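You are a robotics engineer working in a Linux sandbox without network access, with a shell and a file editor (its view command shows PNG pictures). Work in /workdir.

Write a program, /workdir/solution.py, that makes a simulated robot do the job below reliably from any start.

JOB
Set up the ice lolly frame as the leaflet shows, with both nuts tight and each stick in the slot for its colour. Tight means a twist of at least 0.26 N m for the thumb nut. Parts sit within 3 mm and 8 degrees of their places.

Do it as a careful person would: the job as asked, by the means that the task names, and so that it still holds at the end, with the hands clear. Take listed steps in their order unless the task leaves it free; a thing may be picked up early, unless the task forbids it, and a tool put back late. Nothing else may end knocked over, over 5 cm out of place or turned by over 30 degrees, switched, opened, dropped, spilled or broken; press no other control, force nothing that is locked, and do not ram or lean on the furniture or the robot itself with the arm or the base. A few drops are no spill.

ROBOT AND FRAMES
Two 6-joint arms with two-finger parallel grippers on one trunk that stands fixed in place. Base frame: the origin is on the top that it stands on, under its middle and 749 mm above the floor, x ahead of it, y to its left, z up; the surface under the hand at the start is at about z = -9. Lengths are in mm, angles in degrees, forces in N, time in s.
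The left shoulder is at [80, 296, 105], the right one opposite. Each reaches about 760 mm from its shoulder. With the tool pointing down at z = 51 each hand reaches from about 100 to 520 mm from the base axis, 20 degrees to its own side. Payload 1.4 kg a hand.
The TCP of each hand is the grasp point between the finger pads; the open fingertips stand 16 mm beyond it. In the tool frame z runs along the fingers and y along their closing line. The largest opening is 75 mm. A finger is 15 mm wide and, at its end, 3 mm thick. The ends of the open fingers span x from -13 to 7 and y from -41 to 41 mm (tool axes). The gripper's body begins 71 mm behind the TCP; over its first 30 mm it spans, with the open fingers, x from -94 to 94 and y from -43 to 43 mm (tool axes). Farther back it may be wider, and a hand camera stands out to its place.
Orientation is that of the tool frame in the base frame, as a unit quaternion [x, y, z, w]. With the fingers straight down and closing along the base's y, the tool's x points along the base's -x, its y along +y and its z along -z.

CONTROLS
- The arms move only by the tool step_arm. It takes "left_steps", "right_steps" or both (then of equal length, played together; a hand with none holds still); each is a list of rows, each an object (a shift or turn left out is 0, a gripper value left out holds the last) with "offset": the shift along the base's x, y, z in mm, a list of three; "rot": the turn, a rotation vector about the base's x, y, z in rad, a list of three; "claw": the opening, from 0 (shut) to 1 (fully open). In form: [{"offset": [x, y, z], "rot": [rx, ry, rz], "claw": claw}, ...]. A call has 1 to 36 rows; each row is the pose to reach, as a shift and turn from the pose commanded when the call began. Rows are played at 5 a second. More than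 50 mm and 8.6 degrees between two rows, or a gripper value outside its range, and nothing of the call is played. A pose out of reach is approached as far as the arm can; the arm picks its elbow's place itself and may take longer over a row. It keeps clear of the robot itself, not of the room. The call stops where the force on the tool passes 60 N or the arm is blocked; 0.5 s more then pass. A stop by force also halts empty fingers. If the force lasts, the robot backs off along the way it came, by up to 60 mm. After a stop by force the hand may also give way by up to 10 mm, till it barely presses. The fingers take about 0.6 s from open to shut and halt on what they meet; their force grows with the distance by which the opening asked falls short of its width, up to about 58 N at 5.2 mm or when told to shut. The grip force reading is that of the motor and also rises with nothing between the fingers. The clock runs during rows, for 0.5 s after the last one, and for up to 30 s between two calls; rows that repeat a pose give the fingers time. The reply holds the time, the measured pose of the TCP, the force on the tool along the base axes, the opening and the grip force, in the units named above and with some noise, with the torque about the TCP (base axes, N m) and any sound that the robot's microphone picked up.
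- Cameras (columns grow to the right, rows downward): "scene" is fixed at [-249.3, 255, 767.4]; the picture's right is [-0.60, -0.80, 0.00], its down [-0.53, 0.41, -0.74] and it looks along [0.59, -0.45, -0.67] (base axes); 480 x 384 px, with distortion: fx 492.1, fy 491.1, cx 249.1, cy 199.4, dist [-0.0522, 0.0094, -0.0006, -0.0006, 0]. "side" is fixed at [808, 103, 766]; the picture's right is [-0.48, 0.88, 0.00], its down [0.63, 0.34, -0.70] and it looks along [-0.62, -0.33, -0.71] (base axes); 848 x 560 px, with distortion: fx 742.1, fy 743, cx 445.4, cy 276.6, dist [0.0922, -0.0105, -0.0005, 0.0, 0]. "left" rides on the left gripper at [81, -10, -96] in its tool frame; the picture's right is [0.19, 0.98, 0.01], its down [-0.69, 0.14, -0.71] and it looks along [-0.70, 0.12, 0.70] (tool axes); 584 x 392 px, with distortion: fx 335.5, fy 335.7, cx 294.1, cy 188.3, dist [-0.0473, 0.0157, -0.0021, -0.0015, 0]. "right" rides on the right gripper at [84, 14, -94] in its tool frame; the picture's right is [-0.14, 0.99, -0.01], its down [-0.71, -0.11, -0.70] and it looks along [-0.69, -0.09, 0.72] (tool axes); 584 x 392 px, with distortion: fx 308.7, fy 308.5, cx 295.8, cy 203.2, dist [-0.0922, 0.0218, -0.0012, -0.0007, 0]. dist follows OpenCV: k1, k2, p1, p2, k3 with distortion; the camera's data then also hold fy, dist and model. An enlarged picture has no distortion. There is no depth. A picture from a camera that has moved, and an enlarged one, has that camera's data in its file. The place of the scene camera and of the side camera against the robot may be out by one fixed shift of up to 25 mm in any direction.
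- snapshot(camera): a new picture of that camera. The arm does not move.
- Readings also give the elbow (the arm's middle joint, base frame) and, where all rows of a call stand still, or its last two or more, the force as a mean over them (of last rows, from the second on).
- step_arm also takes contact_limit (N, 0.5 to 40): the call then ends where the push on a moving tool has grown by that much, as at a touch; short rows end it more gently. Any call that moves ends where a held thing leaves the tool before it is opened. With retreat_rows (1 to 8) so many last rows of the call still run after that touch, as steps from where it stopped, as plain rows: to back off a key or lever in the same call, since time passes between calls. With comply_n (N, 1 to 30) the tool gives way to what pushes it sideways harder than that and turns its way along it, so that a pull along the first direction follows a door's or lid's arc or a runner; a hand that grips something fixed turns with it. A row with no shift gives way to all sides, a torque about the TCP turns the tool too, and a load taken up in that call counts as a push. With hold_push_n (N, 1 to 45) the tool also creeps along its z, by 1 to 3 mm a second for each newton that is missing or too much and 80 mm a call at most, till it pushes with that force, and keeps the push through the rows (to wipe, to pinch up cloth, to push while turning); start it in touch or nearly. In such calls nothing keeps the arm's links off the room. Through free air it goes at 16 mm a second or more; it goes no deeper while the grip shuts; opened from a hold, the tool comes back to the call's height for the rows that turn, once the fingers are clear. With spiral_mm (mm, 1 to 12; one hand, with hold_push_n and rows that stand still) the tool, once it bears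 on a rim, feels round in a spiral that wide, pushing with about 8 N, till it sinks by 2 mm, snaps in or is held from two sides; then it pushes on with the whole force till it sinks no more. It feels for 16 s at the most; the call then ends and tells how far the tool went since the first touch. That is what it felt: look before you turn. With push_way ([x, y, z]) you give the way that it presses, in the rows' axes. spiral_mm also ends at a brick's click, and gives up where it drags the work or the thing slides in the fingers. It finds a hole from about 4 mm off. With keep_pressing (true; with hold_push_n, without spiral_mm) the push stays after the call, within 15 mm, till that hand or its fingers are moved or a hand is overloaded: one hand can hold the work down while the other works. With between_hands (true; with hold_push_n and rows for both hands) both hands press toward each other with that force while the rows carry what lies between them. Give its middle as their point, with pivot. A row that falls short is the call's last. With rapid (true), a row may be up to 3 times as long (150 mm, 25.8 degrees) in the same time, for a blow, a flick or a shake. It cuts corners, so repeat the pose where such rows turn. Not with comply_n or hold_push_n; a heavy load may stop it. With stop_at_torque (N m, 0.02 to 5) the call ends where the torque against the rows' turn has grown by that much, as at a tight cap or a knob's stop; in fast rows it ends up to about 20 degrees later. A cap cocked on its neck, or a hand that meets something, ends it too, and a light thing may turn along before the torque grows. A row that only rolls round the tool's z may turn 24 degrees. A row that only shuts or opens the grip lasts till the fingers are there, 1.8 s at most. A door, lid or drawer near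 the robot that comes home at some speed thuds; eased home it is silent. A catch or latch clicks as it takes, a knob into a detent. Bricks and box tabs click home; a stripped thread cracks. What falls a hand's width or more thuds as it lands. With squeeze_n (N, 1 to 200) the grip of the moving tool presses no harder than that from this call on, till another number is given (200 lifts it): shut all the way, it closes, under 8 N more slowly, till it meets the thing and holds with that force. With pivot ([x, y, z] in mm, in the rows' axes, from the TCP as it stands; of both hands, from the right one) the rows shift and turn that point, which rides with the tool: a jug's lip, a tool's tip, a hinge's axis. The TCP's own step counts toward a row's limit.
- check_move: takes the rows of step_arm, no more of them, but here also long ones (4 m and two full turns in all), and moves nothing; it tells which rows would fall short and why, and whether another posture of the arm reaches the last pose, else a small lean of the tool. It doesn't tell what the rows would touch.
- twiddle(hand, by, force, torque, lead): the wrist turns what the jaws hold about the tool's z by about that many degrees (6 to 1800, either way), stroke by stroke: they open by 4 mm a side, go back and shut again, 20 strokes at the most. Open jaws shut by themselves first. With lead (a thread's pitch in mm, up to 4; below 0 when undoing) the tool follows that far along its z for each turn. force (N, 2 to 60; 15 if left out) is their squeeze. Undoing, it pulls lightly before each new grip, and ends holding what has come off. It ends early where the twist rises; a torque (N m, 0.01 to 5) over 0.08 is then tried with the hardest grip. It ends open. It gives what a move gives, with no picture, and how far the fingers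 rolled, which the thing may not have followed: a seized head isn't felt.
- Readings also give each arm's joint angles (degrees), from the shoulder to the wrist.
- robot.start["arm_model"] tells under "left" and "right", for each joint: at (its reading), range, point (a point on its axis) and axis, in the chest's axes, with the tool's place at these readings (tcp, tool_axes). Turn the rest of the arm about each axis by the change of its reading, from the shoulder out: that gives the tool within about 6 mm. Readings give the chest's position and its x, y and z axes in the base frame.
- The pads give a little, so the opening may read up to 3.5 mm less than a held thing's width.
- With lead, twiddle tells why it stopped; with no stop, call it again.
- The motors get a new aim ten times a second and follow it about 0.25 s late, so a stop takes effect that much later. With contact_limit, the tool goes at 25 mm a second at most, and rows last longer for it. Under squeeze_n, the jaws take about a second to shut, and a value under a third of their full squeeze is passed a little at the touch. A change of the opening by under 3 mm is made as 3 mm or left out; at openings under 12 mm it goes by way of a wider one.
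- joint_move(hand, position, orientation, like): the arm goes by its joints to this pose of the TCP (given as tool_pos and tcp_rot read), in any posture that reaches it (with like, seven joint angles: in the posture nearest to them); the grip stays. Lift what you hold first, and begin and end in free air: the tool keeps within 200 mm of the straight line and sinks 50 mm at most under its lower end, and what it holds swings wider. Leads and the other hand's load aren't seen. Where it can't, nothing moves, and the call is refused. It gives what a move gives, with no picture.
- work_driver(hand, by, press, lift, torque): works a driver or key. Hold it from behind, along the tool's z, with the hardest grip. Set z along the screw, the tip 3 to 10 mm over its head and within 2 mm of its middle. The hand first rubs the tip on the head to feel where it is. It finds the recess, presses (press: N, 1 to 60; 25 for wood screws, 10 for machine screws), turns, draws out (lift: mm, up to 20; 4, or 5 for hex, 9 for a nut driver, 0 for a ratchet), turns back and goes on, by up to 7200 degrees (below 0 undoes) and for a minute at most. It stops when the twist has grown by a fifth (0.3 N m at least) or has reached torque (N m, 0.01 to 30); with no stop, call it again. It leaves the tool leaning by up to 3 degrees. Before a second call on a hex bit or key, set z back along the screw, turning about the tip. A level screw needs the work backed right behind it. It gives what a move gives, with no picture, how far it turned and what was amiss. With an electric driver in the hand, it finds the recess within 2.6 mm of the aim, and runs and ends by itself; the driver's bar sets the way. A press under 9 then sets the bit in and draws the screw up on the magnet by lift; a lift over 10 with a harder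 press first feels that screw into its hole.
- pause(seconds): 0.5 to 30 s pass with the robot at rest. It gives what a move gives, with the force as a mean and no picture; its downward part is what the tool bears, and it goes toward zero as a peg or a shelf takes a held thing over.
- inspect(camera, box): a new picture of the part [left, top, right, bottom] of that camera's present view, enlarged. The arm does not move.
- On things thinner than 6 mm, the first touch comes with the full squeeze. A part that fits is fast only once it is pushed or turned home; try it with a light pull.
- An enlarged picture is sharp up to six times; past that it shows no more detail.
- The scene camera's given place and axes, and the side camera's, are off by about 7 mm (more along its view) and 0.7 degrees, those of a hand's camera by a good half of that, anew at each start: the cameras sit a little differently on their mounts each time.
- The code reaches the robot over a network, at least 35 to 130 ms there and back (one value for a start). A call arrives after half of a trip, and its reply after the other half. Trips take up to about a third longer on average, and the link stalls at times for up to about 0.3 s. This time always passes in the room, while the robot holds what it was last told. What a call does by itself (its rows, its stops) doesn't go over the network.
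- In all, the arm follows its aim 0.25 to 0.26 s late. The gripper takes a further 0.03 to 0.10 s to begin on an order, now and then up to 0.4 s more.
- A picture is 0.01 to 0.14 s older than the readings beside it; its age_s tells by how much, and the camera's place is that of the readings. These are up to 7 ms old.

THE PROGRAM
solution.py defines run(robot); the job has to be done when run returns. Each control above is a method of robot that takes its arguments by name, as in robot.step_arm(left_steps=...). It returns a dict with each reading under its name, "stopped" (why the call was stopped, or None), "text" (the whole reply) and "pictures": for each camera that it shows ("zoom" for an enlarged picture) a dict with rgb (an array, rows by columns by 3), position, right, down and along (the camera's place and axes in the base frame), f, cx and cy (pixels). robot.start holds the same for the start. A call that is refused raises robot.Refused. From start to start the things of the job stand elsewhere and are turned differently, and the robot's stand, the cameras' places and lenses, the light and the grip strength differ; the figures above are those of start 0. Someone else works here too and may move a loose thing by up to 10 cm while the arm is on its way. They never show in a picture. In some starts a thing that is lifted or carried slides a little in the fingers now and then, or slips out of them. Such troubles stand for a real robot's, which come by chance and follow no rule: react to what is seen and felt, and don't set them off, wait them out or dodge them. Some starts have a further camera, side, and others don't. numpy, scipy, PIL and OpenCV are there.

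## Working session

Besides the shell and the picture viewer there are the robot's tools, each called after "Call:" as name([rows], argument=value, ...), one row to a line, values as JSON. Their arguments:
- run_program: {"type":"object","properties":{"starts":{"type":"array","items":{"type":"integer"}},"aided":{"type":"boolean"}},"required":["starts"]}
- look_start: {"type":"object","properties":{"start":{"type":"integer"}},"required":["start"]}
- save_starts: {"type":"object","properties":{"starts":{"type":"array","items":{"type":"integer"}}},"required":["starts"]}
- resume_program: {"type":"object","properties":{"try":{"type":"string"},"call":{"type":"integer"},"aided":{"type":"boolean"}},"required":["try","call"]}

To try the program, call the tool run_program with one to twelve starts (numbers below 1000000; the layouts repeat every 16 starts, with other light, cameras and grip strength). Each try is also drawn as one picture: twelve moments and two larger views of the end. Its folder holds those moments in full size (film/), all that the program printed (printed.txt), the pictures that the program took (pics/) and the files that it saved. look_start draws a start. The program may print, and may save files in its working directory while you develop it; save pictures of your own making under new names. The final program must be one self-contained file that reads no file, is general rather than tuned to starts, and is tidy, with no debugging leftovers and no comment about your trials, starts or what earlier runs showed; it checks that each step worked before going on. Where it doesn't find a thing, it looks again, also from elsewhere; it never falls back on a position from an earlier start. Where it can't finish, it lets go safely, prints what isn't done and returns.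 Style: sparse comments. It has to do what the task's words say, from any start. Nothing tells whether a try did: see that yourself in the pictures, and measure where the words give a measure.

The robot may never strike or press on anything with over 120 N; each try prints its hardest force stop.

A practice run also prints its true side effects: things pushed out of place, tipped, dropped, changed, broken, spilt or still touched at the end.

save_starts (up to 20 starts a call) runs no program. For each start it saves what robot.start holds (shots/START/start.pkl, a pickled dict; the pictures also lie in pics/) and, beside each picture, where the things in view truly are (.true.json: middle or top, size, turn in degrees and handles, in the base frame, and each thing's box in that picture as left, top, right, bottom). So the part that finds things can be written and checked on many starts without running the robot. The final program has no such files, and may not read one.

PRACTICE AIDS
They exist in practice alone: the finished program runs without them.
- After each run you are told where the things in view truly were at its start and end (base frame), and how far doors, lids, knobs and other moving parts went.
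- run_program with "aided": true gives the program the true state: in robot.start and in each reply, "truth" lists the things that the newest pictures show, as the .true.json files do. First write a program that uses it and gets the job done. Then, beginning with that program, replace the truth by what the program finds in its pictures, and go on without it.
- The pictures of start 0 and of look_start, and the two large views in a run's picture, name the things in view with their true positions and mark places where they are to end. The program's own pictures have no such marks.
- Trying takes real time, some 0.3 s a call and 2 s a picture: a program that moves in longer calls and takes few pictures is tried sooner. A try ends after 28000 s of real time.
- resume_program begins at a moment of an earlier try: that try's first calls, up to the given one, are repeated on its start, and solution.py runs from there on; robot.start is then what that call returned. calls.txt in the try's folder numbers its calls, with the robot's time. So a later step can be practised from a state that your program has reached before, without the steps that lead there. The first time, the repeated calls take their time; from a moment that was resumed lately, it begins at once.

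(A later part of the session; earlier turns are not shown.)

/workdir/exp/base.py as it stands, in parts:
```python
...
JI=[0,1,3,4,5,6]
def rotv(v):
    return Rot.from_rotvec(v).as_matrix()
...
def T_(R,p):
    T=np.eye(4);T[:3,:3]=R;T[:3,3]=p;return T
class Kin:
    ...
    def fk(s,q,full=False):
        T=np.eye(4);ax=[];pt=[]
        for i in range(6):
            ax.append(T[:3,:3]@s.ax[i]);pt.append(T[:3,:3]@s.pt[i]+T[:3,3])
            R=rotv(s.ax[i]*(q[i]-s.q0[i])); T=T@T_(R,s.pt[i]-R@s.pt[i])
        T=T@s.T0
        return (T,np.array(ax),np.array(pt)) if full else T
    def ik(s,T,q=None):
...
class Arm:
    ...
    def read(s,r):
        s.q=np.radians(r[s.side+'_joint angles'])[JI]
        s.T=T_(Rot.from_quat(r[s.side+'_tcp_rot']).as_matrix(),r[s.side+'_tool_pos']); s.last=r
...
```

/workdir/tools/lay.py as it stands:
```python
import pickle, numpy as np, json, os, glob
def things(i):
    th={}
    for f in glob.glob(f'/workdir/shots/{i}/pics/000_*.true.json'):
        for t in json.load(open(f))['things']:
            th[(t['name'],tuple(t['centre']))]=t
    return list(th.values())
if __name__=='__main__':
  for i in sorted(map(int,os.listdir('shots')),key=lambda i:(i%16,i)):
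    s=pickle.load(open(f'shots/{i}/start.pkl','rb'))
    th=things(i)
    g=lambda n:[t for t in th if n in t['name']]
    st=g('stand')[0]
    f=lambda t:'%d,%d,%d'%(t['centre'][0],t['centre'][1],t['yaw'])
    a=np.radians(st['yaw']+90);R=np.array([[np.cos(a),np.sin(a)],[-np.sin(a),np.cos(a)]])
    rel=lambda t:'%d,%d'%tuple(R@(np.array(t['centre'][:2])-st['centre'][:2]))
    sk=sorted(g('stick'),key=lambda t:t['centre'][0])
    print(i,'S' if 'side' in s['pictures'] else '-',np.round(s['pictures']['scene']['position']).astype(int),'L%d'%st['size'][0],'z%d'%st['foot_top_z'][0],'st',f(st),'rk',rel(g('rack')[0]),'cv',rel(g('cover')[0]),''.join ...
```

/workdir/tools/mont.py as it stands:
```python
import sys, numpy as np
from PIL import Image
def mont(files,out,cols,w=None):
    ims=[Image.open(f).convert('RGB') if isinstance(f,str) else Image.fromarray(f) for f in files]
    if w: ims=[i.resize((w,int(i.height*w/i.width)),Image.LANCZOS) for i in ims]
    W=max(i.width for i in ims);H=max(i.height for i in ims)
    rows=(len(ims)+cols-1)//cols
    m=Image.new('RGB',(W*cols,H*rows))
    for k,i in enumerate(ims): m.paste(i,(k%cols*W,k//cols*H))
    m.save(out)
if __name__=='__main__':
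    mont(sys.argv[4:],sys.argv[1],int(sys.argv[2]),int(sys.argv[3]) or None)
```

Call:
run_program(starts=[0,3,12], aided=true)

```text
start 0: the program ran to its end; ended at 152 s after 152 calls; force stops 0; side effects: none; picture: runs/005_start0/film.png
truly, at the start (base frame, mm): mould stand middle [349.0, -218.0, 46.0], turned -89.0 degrees; mould rack middle [203.0, -227.0, -4.0], turned -84.0 degrees; slotted cover middle [434.0, -215.0, -4.0], turned -90.0 degrees; lolly mould middle [214.0, -19.0, 28.0], turned -81.0 degrees; green stick middle [303.0, -448.0, 45.0], turned -87.0 degrees; lolly mould middle [349.0, 108.0, 28.0], turned -114.0 degrees; yellow stick middle [368.0, -445.0, 45.0], turned -87.0 degrees; lolly mould middle [285.0, -28.0, 28.0], turned -116.0 degrees; red stick middle [237.0, -452.0, 45.0], turned -87.0 degrees; lolly mould middle [205.0, 52.0, 28.0], turned -73.0 degrees; red stick middle [270.0, -450.0, 45.0], turned -87.0 degrees; lolly mould middle [444.0, -14.0, 28.0], turned -90.0 degrees; yellow stick middle [401.0, -443.0, 45.0], turned -87.0 degrees; lolly mould middle [394.0, 45.0, 28.0], turned -108.0 degrees; green stick middle [335.0, -446.0, 45.0], turned -87.0 degrees; thumb nut middle [378.0, -523.0, -1.0], turned -75.0 degrees
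truly, at the end (base frame, mm): mould stand middle [349.0, -218.0, 46.0], turned -89.0 degrees; mould rack middle [203.0, -227.0, -4.0], turned -84.0 degrees; slotted cover middle [434.0, -215.0, -4.0], turned -90.0 degrees; lolly mould middle [214.0, -19.0, 28.0], turned -81.0 degrees; green stick middle [303.0, -448.0, 45.0], turned -87.0 degrees; lolly mould middle [349.0, 108.0, 28.0], turned -114.0 degrees; yellow stick middle [368.0, -445.0, 45.0], turned -87.0 degrees; lolly mould middle [285.0, -28.0, 28.0], turned -116.0 degrees; red stick middle [237.0, -452.0, 45.0], turned -87.0 degrees; lolly mould middle [205.0, 52.0, 28.0], turned -73.0 degrees; red stick middle [270.0, -450.0, 45.0], turned -87.0 degrees; lolly mould middle [444.0, -14.0, 28.0], turned -90.0 degrees; yellow stick middle [401.0, -443.0, 45.0], turned -87.0 degrees; lolly mould middle [394.0, 45.0, 28.0], turned -108.0 degrees; green stick middle [335.0, -446.0, 45.0], turned -87.0 degrees; thumb nut middle [378.0, -523.0, -1.0], turned -75.0 degrees

start 3: the program ran to its end; ended at 157 s after 152 calls; force stops 0; side effects: none; picture: runs/005_start3/film.png
truly, at the start (base frame, mm): mould stand middle [353.0, 108.0, 48.0], turned -106.0 degrees; mould rack middle [227.0, 152.0, -2.0], turned -110.0 degrees; slotted cover middle [446.0, 101.0, -2.0], turned -102.0 degrees; lolly mould middle [246.0, 366.0, 30.0], turned -114.0 degrees; red stick middle [194.0, -61.0, 46.0], turned -104.0 degrees; lolly mould middle [163.0, 368.0, 30.0], turned -127.0 degrees; green stick middle [257.0, -77.0, 46.0], turned -104.0 degrees; lolly mould middle [499.0, 304.0, 30.0], turned -112.0 degrees; yellow stick middle [320.0, -92.0, 46.0], turned -104.0 degrees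; lolly mould middle [353.0, 335.0, 30.0], turned -74.0 degrees; yellow stick middle [351.0, -100.0, 46.0], turned -104.0 degrees; lolly mould middle [425.0, 300.0, 30.0], turned -117.0 degrees; green stick middle [288.0, -85.0, 46.0], turned -104.0 degrees; lolly mould middle [414.0, 388.0, 30.0], turned -83.0 degrees; red stick middle [226.0, -69.0, 46.0], turned -104.0 degrees; thumb nut middle [94.0, -75.0, 1.0], turned -116.0 degrees
truly, at the end (base frame, mm): mould stand middle [353.0, 108.0, 48.0], turned -106.0 degrees; mould rack middle [227.0, 152.0, -2.0], turned -110.0 degrees; slotted cover middle [446.0, 101.0, -2.0], turned -102.0 degrees; lolly mould middle [246.0, 366.0, 30.0], turned -114.0 degrees; red stick middle [194.0, -61.0, 46.0], turned -104.0 degrees; lolly mould middle [163.0, 368.0, 30.0], turned -127.0 degrees; green stick middle [257.0, -77.0, 46.0], turned -104.0 degrees; lolly mould middle [499.0, 304.0, 30.0], turned -112.0 degrees; yellow stick middle [320.0, -92.0, 46.0], turned -104.0 degrees; lolly mould middle [353.0, 335.0, 30.0], turned -74.0 degrees; yellow stick middle [351.0, -100.0, 46.0], turned -104.0 degrees; lolly mould middle [425.0, 300.0, 30.0], turned -117.0 degrees; green stick middle [288.0, -85.0, 46.0], turned -104.0 degrees; lolly mould middle [414.0, 388.0, 30.0], turned -83.0 degrees; red stick middle [226.0, -69.0, 46.0], turned -104.0 degrees; thumb nut middle [94.0, -75.0, 1.0], turned -116.0 degrees

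start 12: the program ran to its end; ended at 158 s after 152 calls; force stops 0; side effects: none; picture: runs/005_start12/film.png
truly, at the start (base frame, mm): mould stand middle [289.0, -250.0, 60.0], turned -98.0 degrees; mould rack middle [204.0, -243.0, 4.0], turned -96.0 degrees; slotted cover middle [393.0, -261.0, 4.0], turned -96.0 degrees; lolly mould middle [156.0, -73.0, 40.0], turned -83.0 degrees; red stick middle [108.0, -449.0, 59.0], turned -98.0 degrees; lolly mould middle [126.0, 31.0, 40.0], turned -94.0 degrees; green stick middle [181.0, -460.0, 59.0], turned -98.0 degrees; lolly mould middle [258.0, -36.0, 40.0], turned -101.0 degrees; yellow stick middle [253.0, -470.0, 59.0], turned -98.0 degrees; lolly mould middle [192.0, 18.0, 40.0], turned -131.0 degrees; yellow stick middle [290.0, -476.0, 59.0], turned -98.0 degrees; lolly mould middle [329.0, -39.0, 40.0], turned -102.0 degrees; green stick middle [217.0, -465.0, 59.0], turned -98.0 degrees; lolly mould middle [325.0, 76.0, 40.0], turned -124.0 degrees; red stick middle [145.0, -455.0, 59.0], turned -98.0 degrees; thumb nut middle [132.0, -547.0, 7.0], turned -127.0 degrees
truly, at the end (base frame, mm): mould stand middle [289.0, -250.0, 60.0], turned -98.0 degrees; mould rack middle [204.0, -243.0, 4.0], turned -96.0 degrees; slotted cover middle [393.0, -261.0, 4.0], turned -96.0 degrees; lolly mould middle [156.0, -73.0, 40.0], turned -83.0 degrees; red stick middle [108.0, -449.0, 59.0], turned -98.0 degrees; lolly mould middle [126.0, 31.0, 40.0], turned -94.0 degrees; green stick middle [181.0, -460.0, 59.0], turned -98.0 degrees; lolly mould middle [258.0, -36.0, 40.0], turned -101.0 degrees; yellow stick middle [253.0, -470.0, 59.0], turned -98.0 degrees; lolly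 mould middle [192.0, 18.0, 40.0], turned -131.0 degrees; yellow stick middle [290.0, -476.0, 59.0], turned -98.0 degrees; lolly mould middle [329.0, -39.0, 40.0], turned -102.0 degrees; green stick middle [217.0, -465.0, 59.0], turned -98.0 degrees; lolly mould middle [325.0, 76.0, 40.0], turned -124.0 degrees; red stick middle [145.0, -455.0, 59.0], turned -98.0 degrees; thumb nut middle [132.0, -547.0, 7.0], turned -127.0 degrees
```

```bash
cd /workdir; ls runs; P=$(ls -d runs/*start0 | tail -1)/pics; python3 tools/mont.py /tmp/a.png 3 0 $(ls $P/*right.png | sed -n '2p;8p;14p;20p;26p;34p') $(ls $P/*left.png | sed -n '2p;18p;34p')
```

```text
002_start0
004_start0
005_start0
005_start12
005_start3
```

View /tmp/a.png

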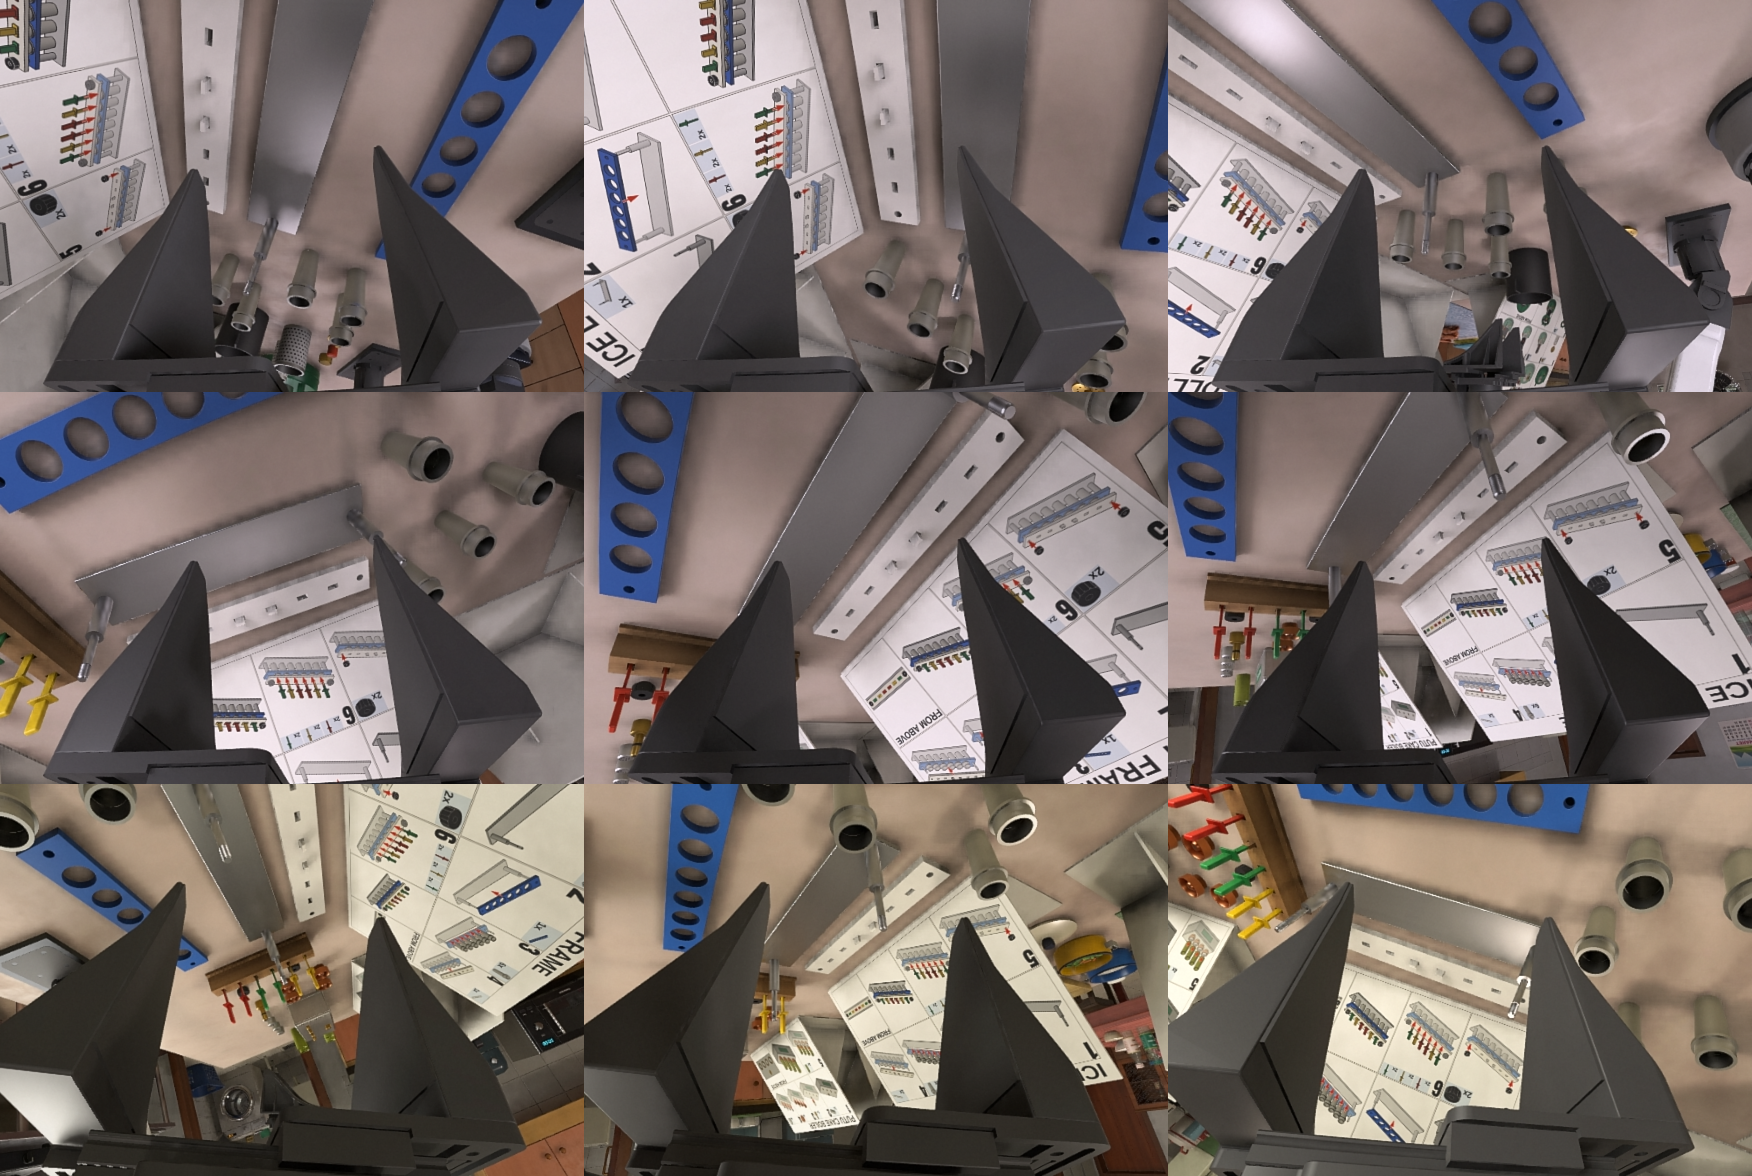

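```bash
cd /workdir; cat > exp/vis.py <<'E'
import cv2, json
from PIL import Image
from scipy.optimize import least_squares
from scipy.ndimage import map_coordinates, gaussian_filter1d
class Cam:
    def __init__(s,p):
        s.rgb=p['rgb']; s.f=np.array([p['f'],p.get('fy',p['f'])]); s.c=np.array([p['cx'],p['cy']]); s.d=np.array(p.get('dist',np.zeros(5)),float)
        u,_,v=np.linalg.svd(np.array([p['right'],p['down'],p['along']]).T); s.T=T_(u@v,p['position'])
    def pix(s,X):
        x=X[...,0]/X[...,2];y=X[...,1]/X[...,2];r=x*x+y*y;k1,k2,p1,p2,_=s.d;g=1+k1*r+k2*r*r
        return np.stack([x*g+2*p1*x*y+p2*(r+2*x*x),y*g+p1*(r+2*y*y)+2*p2*x*y],-1)*s.f+s.c
    def proj(s,P,T=None):
        T=s.T if T is None else T
        return s.pix((np.asarray(P)-T[:3,3])@T[:3,:3])
    def norm(s,uv):
        K=np.array([[s.f[0],0,s.c[0]],[0,s.f[1],s.c[1]],[0,0,1]])
        return cv2.undistortPoints(np.asarray(uv,float).reshape(-1,1,2),K,s.d).reshape(-1,2)
    def ray(s,uv,T=None):
        T=s.T if T is None else T
        n=s.norm(uv);return np.c_[n,np.ones(len(n))]@T[:3,:3].T
    def onz(s,uv,z,T=None):
        T=s.T if T is None else T
        d=s.ray(uv,T);return T[:3,3]+d*((z-T[2,3])/d[:,2])[:,None]
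def loadcam(f):
    p=json.load(open(f+'.json'));p['rgb']=np.array(Image.open(f+'.png').convert('RGB'));return Cam(p)
def seg(a,b,n):
    a=np.array(a,float);b=np.array(b,float);t=(np.arange(n)+.5)/n*.8+.1
    return np.c_[a+t[:,None]*(b-a),np.tile((b-a)/np.linalg.norm(b-a),(n,1))]
def circ(c,r,n=24,a0=0,a1=2*np.pi):
    a=a0+(np.arange(n)+.5)/n*(a1-a0);z=0*a
    return np.c_[np.array(c)+r*np.c_[np.cos(a),np.sin(a),z],-np.sin(a),np.cos(a),z]
def rect(c,a,b,n=6,m=4):
    c=np.array(c,float);P=[c+[a*i,b*j,0] for i,j in [(-1,-1),(1,-1),(1,1),(-1,1)]]
    return np.vstack([seg(P[i],P[(i+1)%4],m if i%2 else n) for i in range(4)])
def sil(c,z0,z1,r0,r1,eye,n=8):
    d=eye[:2]-np.array(c);D=np.linalg.norm(d);d/=D;o=[]
    k=(r0+(r1-r0)*(eye[2]-z0)/(z1-z0))/D
    for sg in(-1,1):
        u=d*k+sg*np.array([-d[1],d[0]])*np.sqrt(1-k*k)
        o.append(seg([*(c+u*r0),z0],[*(c+u*r1),z1],n))
    return np.vstack(o)
def search(cam,E,rad):
    u=cam.proj(E[:,:3]);t=cam.proj(E[:,:3]+.1*E[:,3:])-u;t/=np.linalg.norm(t,axis=1)[:,None];n=np.c_[-t[:,1],t[:,0]]
    k=np.arange(-rad-2,rad+2.01,.5);img=cam.rgb.astype(np.float32);pr=0
    for o in(-1,0,1):
        g=(u[:,None]+k[None,:,None]*n[:,None]+o*t[:,None]).astype(np.float32);pr=pr+cv2.remap(img,g[...,0],g[...,1],cv2.INTER_LINEAR)/3
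    G=np.linalg.norm(gaussian_filter1d(pr,1.5,axis=1,order=1),axis=2)
    j=(G*np.exp(-.5*(k/rad)**2))[:,4:-4].argmax(1)+4;i=np.arange(len(u))
    a,b,c=G[i,j-1],G[i,j],G[i,j+1];off=k[j]+.5*np.clip(.5*(a-c)/(a-2*b+c-1e-9),-1,1)
    H,W=img.shape[:2];ok=(b>1.2)&(u[:,0]>rad+3)&(u[:,1]>rad+3)&(u[:,0]<W-rad-3)&(u[:,1]<H-rad-3)
    return u+off[:,None]*n,n,ok
def fit(cam,model,x,free,rads=(8,5,3,2,2),out=None):
    x=dict(x)
    def world(v):
        y=dict(x,**dict(zip(free,v)));R=rotv([np.radians(y.get('rx',0)),np.radians(y.get('ry',0)),0])@rotv([0,0,np.radians(y.get('yaw',0))]);p=np.array([y['x'],y['y'],y['z']])
        E=model(y,R.T@(cam.T[:3,3]-p)/y['s']);return np.c_[E[:,:3]@R.T*y['s']+p,E[:,3:]@R.T]
    v=np.array([x[k] for k in free],float)
    for rad in rads:
        m,n,ok=search(cam,world(v),rad)
        r=least_squares(lambda w:np.r_[(((cam.proj(world(w)[:,:3])-m)*n).sum(1))[ok],.02*(w-v)],v,loss='cauchy',f_scale=rad/4);v=r.x
    print({k:round(float(a),2) for k,a in zip(free,v)},'med',np.median(np.abs(r.fun)).round(2),ok.sum())
    im=cam.rgb.copy()
    for u in cam.proj(world(v)[:,:3]): cv2.circle(im,tuple(np.round(u).astype(int).tolist()),1,(255,0,0),-1)
    return dict(x,**dict(zip(free,v))),im
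E
cat > /tmp/g.py <<'E'
exec(open('exp/base.py').read());exec(open('exp/vis.py').read())
import sys;sys.path.append('tools');from mont import mont
from lay import things
A={}
for i in range(16):
    th=things(i);L=[t for t in th if 'stand' in t['name']][0]['size'][0]
    for t in th:A.setdefault(t['name'].split()[1],[]).append(np.array(t['size'])/L*312)
for k in A:print(k,np.mean(A[k],0))
P='runs/002_start0/pics/'
c=loadcam(P+'013_zoom')
X=c.onz(np.array([(961,1213),(1634,1527),(1577,1630),(889,1295),(950,1265),(1572,1564),(1026,1301),(1112,1342),(1386,1473),(1482,1520)])-[848,1130],1);print(X)
def cover(p,eye):
    E=[rect([0,0,0],156,p['w'],30,8)]+[circ([sg*p['px'],0,0],p['r']) for sg in(-1,1)]+[rect([i*p['pitch'],0,0],p['a'],p['b']) for i in(-2.5,-1.5,1.5,2.5)]
    return np.vstack(E)
m=X[:4].mean(0)
x,i1=fit(c,cover,dict(x=m[0],y=m[1],z=1,yaw=90.3,s=.968,w=24,px=139,r=5.3,pitch=41,a=7,b=4),['x','y','z','yaw','rx','ry','w','px','r','pitch','a','b'])
x,i2=fit(loadcam(P+'008_zoom'),cover,x,['x','y','w','px','r','pitch','a','b'])
c=loadcam(P+'012_zoom')
X=c.onz(np.array([(93,1312),(744,1510)])-[0,1130],1);m=X.mean(0);d=X[1]-X[0]
def rack(p,eye):
    return np.vstack([rect([0,0,0],156,p['w'],30,8),seg([-156,-p['w'],-p['t']],[156,-p['w'],-p['t']],20)]+[circ([sg*p['px'],0,0],p['r']) for sg in(-1,1)]+[circ([(i-2.5)*p['pitch'],0,0],p['R']) for i in range(6)])
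y,i3=fit(c,rack,dict(x,x=m[0],y=m[1],z=1,yaw=np.degrees(np.arctan2(d[1],d[0])),R=16.5,t=10),['x','y','z','yaw','rx','ry','w','px','r','pitch','R','t'])
mont([i2,i3],'/tmp/a.png',2)
for f,pts in [('011',[(1069,990),(1075,864),(1086,783),(1091,744)]),('009',[(1085,382),(1053,229),(1030,124),(1023,82)])]:
    c=loadcam(P+f+'_zoom');pts=np.array(pts)-[848,565*(f=='011')]
    b=c.onz(pts[:1],-1)[0]
    for d in c.ray(pts):
        t=(b[:2]-c.T[:2,3])@d[:2]/(d[:2]@d[:2]);print(c.T[:3,3]+t*d,t/c.f[0])
c=loadcam(P+'011_zoom');print(c.onz([(1378-848,737-565)],66))
c=loadcam(P+'010_zoom');print(c.onz([(105,805-565)],7),c.onz([(218,733-565)],94))
E
python3 /tmp/g.py
```

```text
stand [312.    68.05 114.37]
rack [312.    48.05  10.09]
cover [312.    48.05  10.09]
mould [38.57 36.72 77.03]
stick [ 26.    14.05 100.05]
nut [27.12 27.12 15.85]
[[ 395.24 -374.07    1.  ]
 [ 393.52  -69.65    1.  ]
 [ 439.61  -69.24    1.  ]
 [ 441.33 -373.93    1.  ]
 [ 418.2  -361.81    1.  ]
 [ 417.55  -82.64    1.  ]
 [ 417.91 -324.63    1.  ]
 [ 417.68 -283.62    1.  ]
 [ 417.15 -160.52    1.  ]
 [ 417.37 -119.73    1.  ]]Traceback (most recent call last):
  File "/tmp/g.py", line 16, in <module>
    x,i1=fit(c,cover,dict(x=m[0],y=m[1],z=1,yaw=90.3,s=.968,w=24,px=139,r=5.3,pitch=41,a=7,b=4),['x','y','z','yaw','rx','ry','w','px','r','pitch','a','b'])
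         ~~~^^^^^^^^^^^^^^^^^^^^^^^^^^^^^^^^^^^^^^^^^^^^^^^^^^^^^^^^^^^^^^^^^^^^^^^^^^^^^^^^^^^^^^^^^^^^^^^^^^^^^^^^^^^^^^^^^^^^^^^^^^^^^^^^^^^^^^^^^^^^^^^
  File "<string>", line 57, in fit
KeyError: 'rx'
```

```bash
cd /workdir; sed -i 's/v=np.array(\[x\[k\] for k in free\],float)/v=np.array([x.get(k,0) for k in free],float)/' exp/vis.py; sed -i 's/m=X\[:4\].mean(0)/m=c.onz(c.proj(X[:4]),7).mean(0)/; s/z=1,yaw=90.3,s=.968,w=24,px=139,r=5.3,pitch=41/z=7,yaw=90.3,s=.968,w=24,px=143,r=5.3,pitch=42/; s/-\[0,1130\],1)/-[0,1130],9)/; s/z=1,yaw=np/z=9,yaw=np/' /tmp/g.py; python3 /tmp/g.py | tail -13
```

```text
{'x': 421.2, 'y': -219.21, 'z': 7.94, 'yaw': 90.08, 'rx': 0.07, 'ry': 0.08, 'w': 23.99, 'px': 142.96, 'r': 4.6, 'pitch': 41.98, 'a': 7.0, 'b': 3.54} med 0.05 204
{'x': 421.26, 'y': -219.06, 'w': 23.99, 'px': 142.98, 'r': 4.63, 'pitch': 42.0, 'a': 7.07, 'b': 3.55} med 0.04 103
{'x': 189.07, 'y': -232.26, 'z': 5.8, 'yaw': 96.01, 'rx': -0.06, 'ry': -0.01, 'w': 23.7, 'px': 143.19, 'r': 4.8, 'pitch': 42.06, 'R': 16.33, 't': 10.04} med 0.08 288
[330.2  -84.54  -1.  ] 0.25710011631344326
[330.65 -85.68  53.79] 0.246013878874577
[330.3  -84.79  86.86] 0.23928324496603154
[330.16 -84.44 102.13] 0.2361755937412152
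[ 334.04 -363.83   -1.  ] 0.23641632112620842
[ 334.1  -363.9    53.16] 0.22723078143948475
[ 334.3  -364.09   88.02] 0.22130793547352492
[ 334.05 -363.84  101.33] 0.21906854555584487
[[268.09 -32.62  66.  ]]
[[ 361.36 -532.6     7.  ]] [[ 384.3  -452.57   94.  ]]
```

View /tmp/a.png

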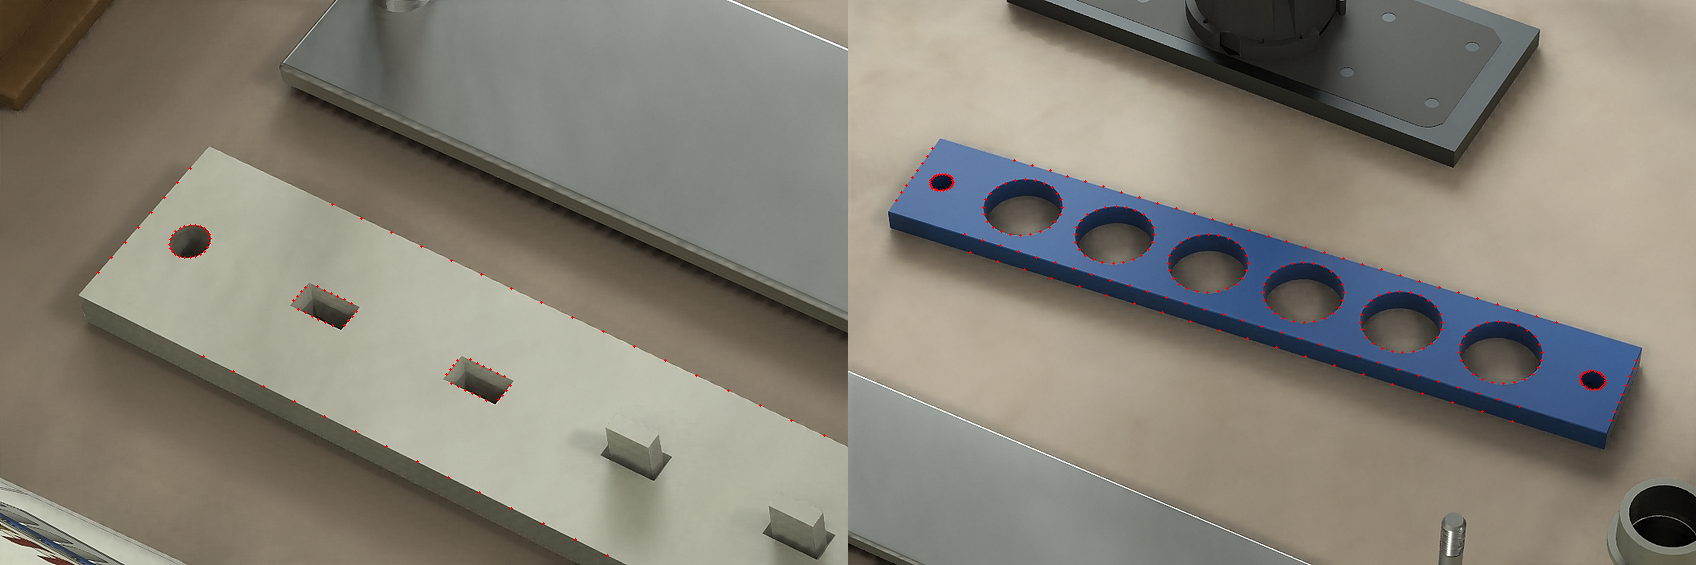

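```bash
cd /workdir; cat > /tmp/g2.py <<'E'
exec(open('exp/base.py').read());exec(open('exp/vis.py').read())
import sys;sys.path.append('tools');from mont import mont
P='runs/002_start0/pics/';Z=-2.7;s=.968
def stand(p,eye):
    E=[rect([0,0,p['t']],p['l'],p['w'],60,10),seg([-156,-34,0],[156,-34,0],40)]
    for sg in(-1,1):
        c=np.array([sg*143.,0]);a=np.arctan2(*(eye[:2]-c)[::-1])
        E+=[sil(c,p['t'],p['h1'],p['R'],p['R'],eye,14),sil(c,p['h1']+8,p['h2'],p['r'],p['r'],eye,10),sil(c,p['h2'],112,p['rt'],p['rt'],eye,6),circ([*c,p['h1']],p['R'],20,a-2.3,a+2.3),circ([*c,p['t']],p['R'],8,a-1.3,a+1.3),circ([*c,p['h2']],p['r'],6,a-1.1,a+1.1),circ([*c,p['H']],p['rc'],12)]
    return np.vstack(E)
ims=[]
c=loadcam(P+'011_zoom');a=c.onz([(1091-848,744-565)],Z+114.4*s)[0];c2=loadcam(P+'009_zoom');b=c2.onz([(1023-848,82)],Z+114.4*s)[0];m=(a+b)/2;print(np.linalg.norm(a-b)/s)
for k in(c,c2):
    x,im=fit(k,stand,dict(x=m[0],y=m[1],z=Z,s=s,yaw=90.8,t=8,l=156,w=34,h1=63.5,h2=99,H=114.4,R=8.5,r=4,rt=4,rc=3),['x','y','yaw','t','w','l','h1','h2','R','r','rt','rc','H'],rads=(5,3,3,2,2));ims.append(im[30:,60:340])
def mould(p,eye):
    c=np.zeros(2);a=np.arctan2(*eye[:2][::-1])
    return np.vstack([circ([0,0,77],p['ro']),circ([0,0,77],p['ri']),circ([0,0,p['h2']],p['ro'],10,a-1.3,a+1.3),circ([0,0,p['h2']],p['rf'],20,a-1.9,a+1.9),circ([0,0,p['h1']],p['rf'],12,a-1.3,a+1.3),sil(c,4,50,p['r0'],p['r1'],eye,14),circ([0,0,0],p['rb'],10,a-.9,a+.9)])
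m=c.onz([(1378-848,737-565)],Z+77*s)[0]
x,im=fit(c,mould,dict(x=m[0],y=m[1],z=Z,s=s,ro=17,ri=13.5,h2=64,h1=61,rf=19.3,r0=13,r1=15,rb=11),['x','y','ro','ri','h1','h2','rf','r0','r1','rb'],rads=(5,3,3,2,2));ims.append(im[30:,380:660])
c=loadcam(P+'010_zoom')
def nut(p,eye):
    a=np.arctan2(*eye[:2][::-1])
    return np.vstack([circ([0,0,15.85],p['ro']),circ([0,0,15.85],p['ri']),circ([0,0,p['h']],p['ro'],10,a-1.3,a+1.3)])
m=c.onz([(105,805-565)],Z+15.85*s)[0]
x,im=fit(c,nut,dict(x=m[0],y=m[1],z=Z,s=s,ro=13,ri=4.2,h=0),['x','y','ro','ri','h'],rads=(5,3,3,2,2));ims.append(im[30:,:280])
def stick(p,eye):
    return np.vstack([rect([0,0,100],p['a'],p['b'],6,3),seg([-13,-7,p['h2']],[13,-7,p['h2']],8),seg([-13,-7,p['h1']],[13,-7,p['h1']],8),seg([13,-7,p['h1']],[13,7,p['h1']],8),seg([-13,-7,p['h2']],[-13,5,p['h2']],8),
      seg([-p['a'],-p['b'],75],[-p['a'],-p['b'],99],10),seg([p['a'],p['b'],75],[p['a'],p['b'],99],10),seg([-p['c'],-p['d'],35],[-p['c'],-p['d'],55],10),seg([p['c'],p['d'],35],[p['c'],p['d'],55],10),rect([0,0,p['hb']],p['sa'],p['sb'],6,4)[[0,1,2,3,4,5,6,7,8,9,17,18,19]]])
m=c.onz([(218,733-565)],Z+106*s)[0]
x,im=fit(c,stick,dict(x=m[0],y=m[1],z=Z+6*s,s=s,yaw=93,a=7,b=2.5,h2=68,h1=65,c=5.5,d=1.5,hb=32,sa=7,sb=3.5),['x','y','a','b','h1','h2','c','hb','sa','sb'],rads=(6,4,3,3,2,2));ims.append(im[30:,150:430])
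mont(ims,'/tmp/a.png',5,380)
E
python3 /tmp/g2.py
```

```text
285.5287222329368
{'x': 335.85, 'y': -221.71, 'yaw': 91.02, 't': 7.82, 'w': 33.85, 'l': 156.9, 'h1': 63.83, 'h2': 99.67, 'R': 7.99, 'r': 3.9, 'rt': 4.02, 'rc': 3.01, 'H': 114.01} med 0.1 140
{'x': 335.88, 'y': -221.75, 'yaw': 90.88, 't': 8.1, 'w': 33.87, 'l': 155.69, 'h1': 64.05, 'h2': 99.84, 'R': 7.94, 'r': 3.85, 'rt': 3.98, 'rc': 4.14, 'H': 112.76} med 0.07 156
{'x': 272.4, 'y': -31.79, 'ro': 16.48, 'ri': 13.29, 'h1': 62.98, 'h2': 63.0, 'rf': 19.26, 'r0': 12.75, 'r1': 15.04, 'rb': 11.9} med 0.07 127
{'x': 364.7, 'y': -527.63, 'ro': 13.53, 'ri': 4.32, 'h': 0.53} med 0.06 58
{'x': 387.88, 'y': -447.09, 'a': 7.75, 'b': 1.22, 'h1': 66.02, 'h2': 67.31, 'c': 4.64, 'hb': 30.16, 'sa': 7.1, 'sb': 3.66} med 0.11 96
```

View /tmp/a.png

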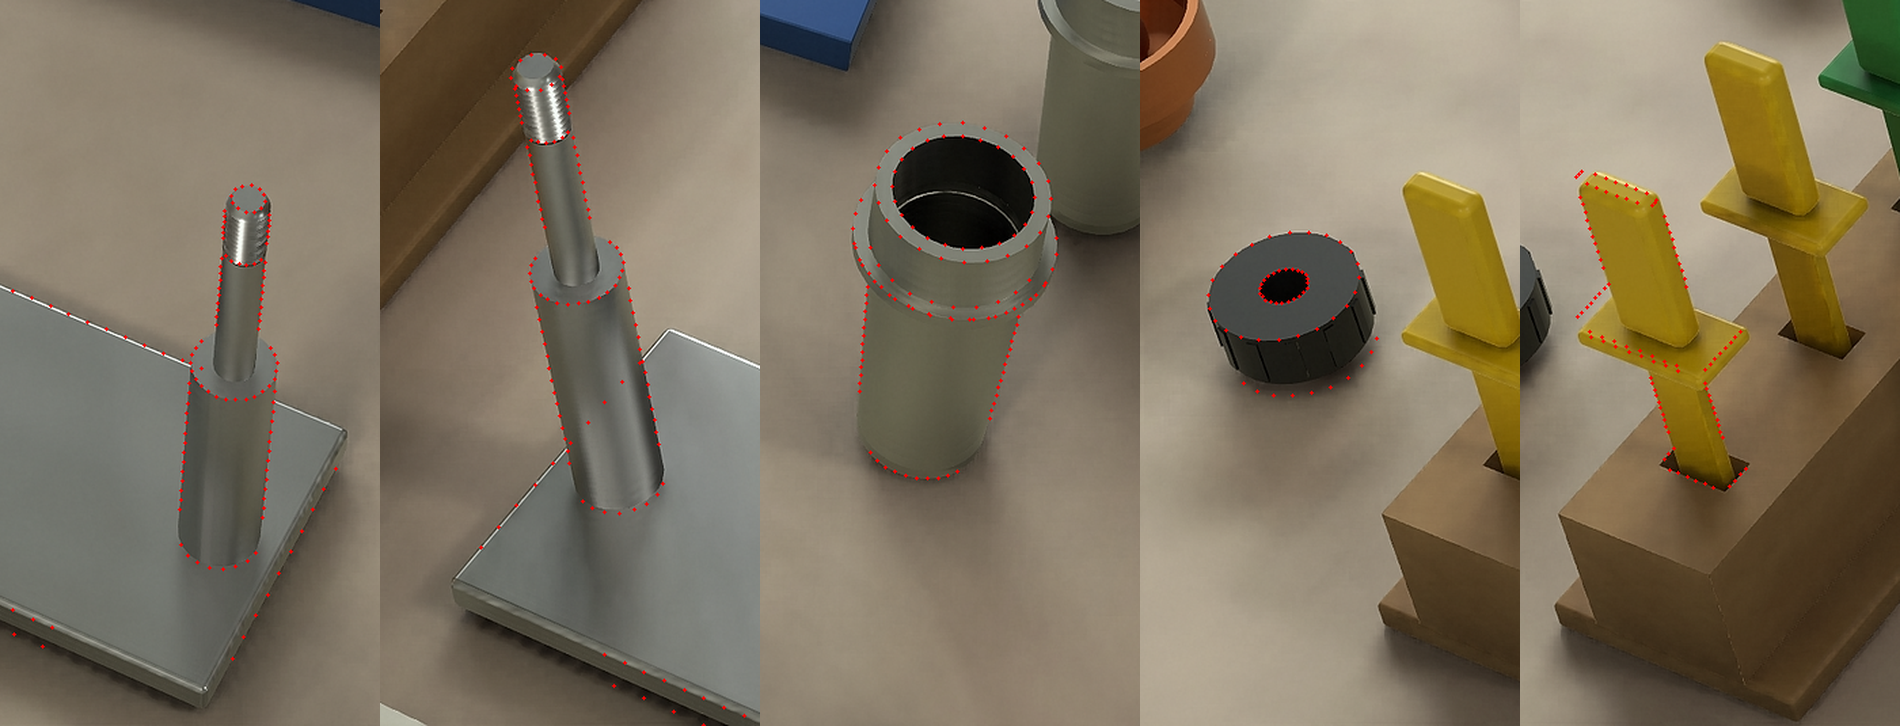

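```bash
cd /workdir; cat > exp/ba.py <<'E'
exec(open('exp/base.py').read());exec(open('exp/vis.py').read())
import sys, scipy.sparse as sp, scipy.sparse.linalg as spl
def skew(v):
    z=0*v[...,0];return np.stack([np.stack([z,-v[...,2],v[...,1]],-1),np.stack([v[...,2],z,-v[...,0]],-1),np.stack([-v[...,1],v[...,0],z],-1)],-2)
def views(run,side):
    D=pickle.load(open(run+'/log.pkl','rb'));k=Kin(D['start'],side);V=[]
    for n,a,r,t in D['log']:
        if n=='step_arm':last=r
        elif n=='snapshot' and a['camera']==side:
            c=Cam(r['pictures'][side]);c.q=np.radians(last[side+'_joint angles'])[JI];c.tool=T_(Rot.from_quat(last[side+'_tcp_rot']).as_matrix(),last[side+'_tool_pos']);c.last=last;V.append(c)
    return D,k,V
def tracks(V):
    dark=np.mean([v.rgb.max(2)<95 for v in V],0)>.8
    mask=(~cv2.dilate(cv2.morphologyEx(dark.astype(np.uint8),cv2.MORPH_CLOSE,np.ones((31,31))),np.ones((15,15))).astype(bool)).astype(np.uint8);mask[280:,:150]=0;mask[280:,-150:]=0
    sift=cv2.SIFT_create(1500,contrastThreshold=.02,enable_precise_upscale=True)
    for v in V:
        kp,d=sift.detectAndCompute(cv2.cvtColor(v.rgb,cv2.COLOR_RGB2GRAY),mask);v.des=np.sqrt(d/d.sum(1)[:,None]);v.n=v.norm([p.pt for p in kp]);v.size=np.array([p.size for p in kp])
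    par={}
    def find(a):
        while par.setdefault(a,a)!=a:a=par[a]
        return a
    for i,a in enumerate(V):
        for j,b in enumerate(V[:i]):
            S=a.des@b.des.T;o=np.argsort(-S,1)[:,:2];d=np.sqrt(np.maximum(2-2*np.take_along_axis(S,o,1),0));g=np.where((d[:,0]<.8*d[:,1])&(S.argmax(0)[o[:,0]]==np.arange(len(S)))&(a.size<8))[0]
            if len(g)<15:continue
            E,m=cv2.findEssentialMat(a.n[g],b.n[o[g,0]],np.eye(3),cv2.RANSAC,.999,1/330)
            if m.sum()<15:continue
            for x in g[m.ravel()>0]:par[find((i,x))]=find((j,o[x,0]))
    G={}
    for a in list(par):G.setdefault(find(a),[]).append(a)
    G=[g for g in G.values() if len(g)>=3 and len({x[0] for x in g})==len(g)]
    vi=np.array([x[0] for g in G for x in g]);pi=np.array([k for k,g in enumerate(G) for x in g]);ob=np.array([V[x[0]].n[x[1]] for g in G for x in g])
    return vi,pi,ob
def tri(Ts,vi,pi,ob):
    d=np.einsum('nij,nj->ni',Ts[vi,:3,:3],np.c_[ob,np.ones(len(ob))]);d/=np.linalg.norm(d,axis=1)[:,None];M=np.eye(3)-d[:,:,None]*d[:,None]*(1-1e-4)
    A=np.zeros((pi.max()+1,3,3));b=np.zeros((pi.max()+1,3));np.add.at(A,pi,M);np.add.at(b,pi,np.einsum('nij,nj->ni',M,Ts[vi,:3,3]+400*d));return np.linalg.solve(A,b[...,None])[...,0]
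def ba(posef,x,sig,vi,pi,ob,P=None,scales=(20,20,10,10,5,5,3,3,2,2,1,1,1,.5,.5,.5,.5,.5,.5,.5)):
    x=x.copy();N=len(vi)
    for it,sc in enumerate(scales):
        Ts=posef(x);nv=len(Ts)
        if P is None or(sc>4):P=tri(Ts,vi,pi,ob)
        B=np.zeros((nv*6,len(x)))
        for k in range(len(x)):
            y=x.copy();y[k]+=1e-5;D=np.linalg.inv(Ts)@posef(y);B[:,k]=np.c_[D[:,:3,3],D[:,2,1],D[:,0,2],D[:,1,0]].ravel()/1e-5
        X=np.einsum('nji,nj->ni',Ts[vi,:3,:3],P[pi]-Ts[vi,:3,3]);n=X[:,:2]/X[:,2:];r=(n-ob)*330;e=np.linalg.norm(r,axis=1);w=1/np.sqrt(1+(e/sc)**2)/.25*(X[:,2]>50)*(e<10*sc)
        Jp=np.concatenate([np.tile(np.eye(2),(N,1,1)),-n[:,:,None]],2)*(330/X[:,2]*w)[:,None,None]
        Jc=np.concatenate([-Jp,Jp@skew(X)],2);JP=Jp@Ts[vi,:3,:3].transpose(0,2,1)
        A=sp.bsr_matrix((Jc,vi,np.arange(N+1)),shape=(2*N,6*nv)).tocsr();C=sp.bsr_matrix((JP,pi,np.arange(N+1)),shape=(2*N,3*len(P))).tocsr();rw=(r*w[:,None]).ravel()
        Vb=np.tile(np.eye(3)*1e-3,(len(P),1,1));np.add.at(Vb,pi,JP.transpose(0,2,1)@JP);Vi=sp.bsr_matrix((np.linalg.inv(Vb),np.arange(len(P)),np.arange(len(P)+1))).tocsr()
        W=A.T@C;S=(A.T@A-W@Vi@W.T).toarray();g=A.T@rw-W@(Vi@(C.T@rw));H=B.T@S@B+np.diag(sig**-2.)
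        dx=-np.linalg.solve(H,B.T@g+x/sig**2);x+=dx;P=P-(Vi@(C.T@rw+W.T@(B@dx))).reshape(-1,3)
    print('obs',N,'median px %.3f'%np.median(e),'inl %.3f'%np.mean(e<1))
    return x,P,np.sqrt(np.diag(np.linalg.inv(H)))
E
cat > /tmp/b.py <<'E'
exec(open('exp/ba.py').read())
for run in ['runs/005_start0','runs/005_start3','runs/005_start12']:
  for side in ['right','left']:
    D,k,V=views(run,side);vi,pi,ob=tracks(V)
    TC=np.mean([np.linalg.inv(v.tool)@v.T for v in V],0);TC[:3,:3]=Rot.from_matrix(TC[:3,:3]).as_matrix()
    Q=[k.ik(v.T@np.linalg.inv(TC),v.q) for v in V];print(run,side,'q diff',np.degrees(np.mean([q-v.q for q,v in zip(Q,V)],0)),np.degrees(np.std([q-v.q for q,v in zip(Q,V)],0)))
    pickle.dump((D['start'],TC,Q,vi,pi,ob),open(f'/tmp/ba_{run[-2:]}_{side}.pkl','wb'))
    def f(x): return np.array([k.fk(q+np.radians(x[:6]))@T_(TC[:3,:3]@rotv(np.radians(x[9:12])),TC[:3,3]+x[6:9]) for q in Q])
    x,P,sd=ba(f,np.zeros(12),np.r_[[3]*6,[3]*3,[.3]*3],vi,pi,ob);print(x,sd)
E
time python3 /tmp/b.py
```

```text
runs/005_start0 right q diff [-0.04  0.02 -0.02  0.05 -0.04 -0.05] [0.05 0.05 0.06 0.05 0.04 0.04]
obs 3981 median px 0.724 inl 0.595
[ 0.51  0.96  0.39  0.13  0.71 -1.36 -4.39  2.19  0.5  -0.01  0.12  0.01] [0.14 0.01 0.03 0.02 0.   0.29 0.09 0.64 0.06 0.01 0.2  0.21]
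runs/005_start0 left q diff [ 0.    0.01 -0.01 -0.   -0.03 -0.  ] [0.04 0.05 0.05 0.05 0.03 0.03]
obs 4662 median px 0.645 inl 0.631
[-0.26  0.77  0.38  0.09  0.82 -1.06 -1.35  1.51 -2.1  -0.39  0.01 -0.01] [0.07 0.02 0.04 0.04 0.   0.29 0.07 0.63 0.08 0.01 0.21 0.2 ]
runs/005_start3 right q diff [ 0.03  0.04 -0.04  0.03  0.03  0.02] [0.04 0.06 0.08 0.05 0.04 0.04]
obs 4590 median px 0.653 inl 0.621
[-0.24  0.62 -0.06  3.15 -0.89 -0.99 -3.42  2.06  2.1   0.05  0.28  0.16] [0.1  0.02 0.03 0.03 0.01 0.29 0.1  0.6  0.06 0.02 0.19 0.22]
runs/005_start3 left q diff [-0.03 -0.02  0.06 -0.04 -0.03 -0.01] [0.06 0.05 0.07 0.06 0.06 0.06]
obs 4675 median px 0.742 inl 0.568
[ 0.29  1.38  0.35 -1.72  0.22  0.09  3.6  -2.59 -8.53  0.2   0.14  0.17] [0.11 0.02 0.03 0.03 0.   0.29 0.1  0.67 0.07 0.01 0.18 0.23]
runs/005_start12 right q diff [-0.05 -0.01 -0.    0.01 -0.04 -0.04] [0.06 0.04 0.05 0.03 0.04 0.04]
obs 3018 median px 0.597 inl 0.610
[ 0.3   0.57  0.41 -2.51 -2.72  0.58 -3.78  0.34 -4.4  -0.06  0.06  0.04] [0.18 0.02 0.03 0.03 0.   0.29 0.11 0.63 0.07 0.02 0.19 0.22]
runs/005_start12 left q diff [ 0.    0.05 -0.1   0.07 -0.    0.  ] [0.04 0.05 0.09 0.06 0.04 0.04]
obs 5029 median px 0.796 inl 0.564
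[-2.11 -0.11 -0.41  3.67 -2.41 -0.17 -1.65 -1.05 -3.26 -0.34 -0.29 -0.18] [0.08 0.02 0.03 0.04 0.01 0.29 0.12 0.63 0.09 0.01 0.18 0.23]
real	2m28.700s
user	4m30.696s
sys	0m0.952s
```

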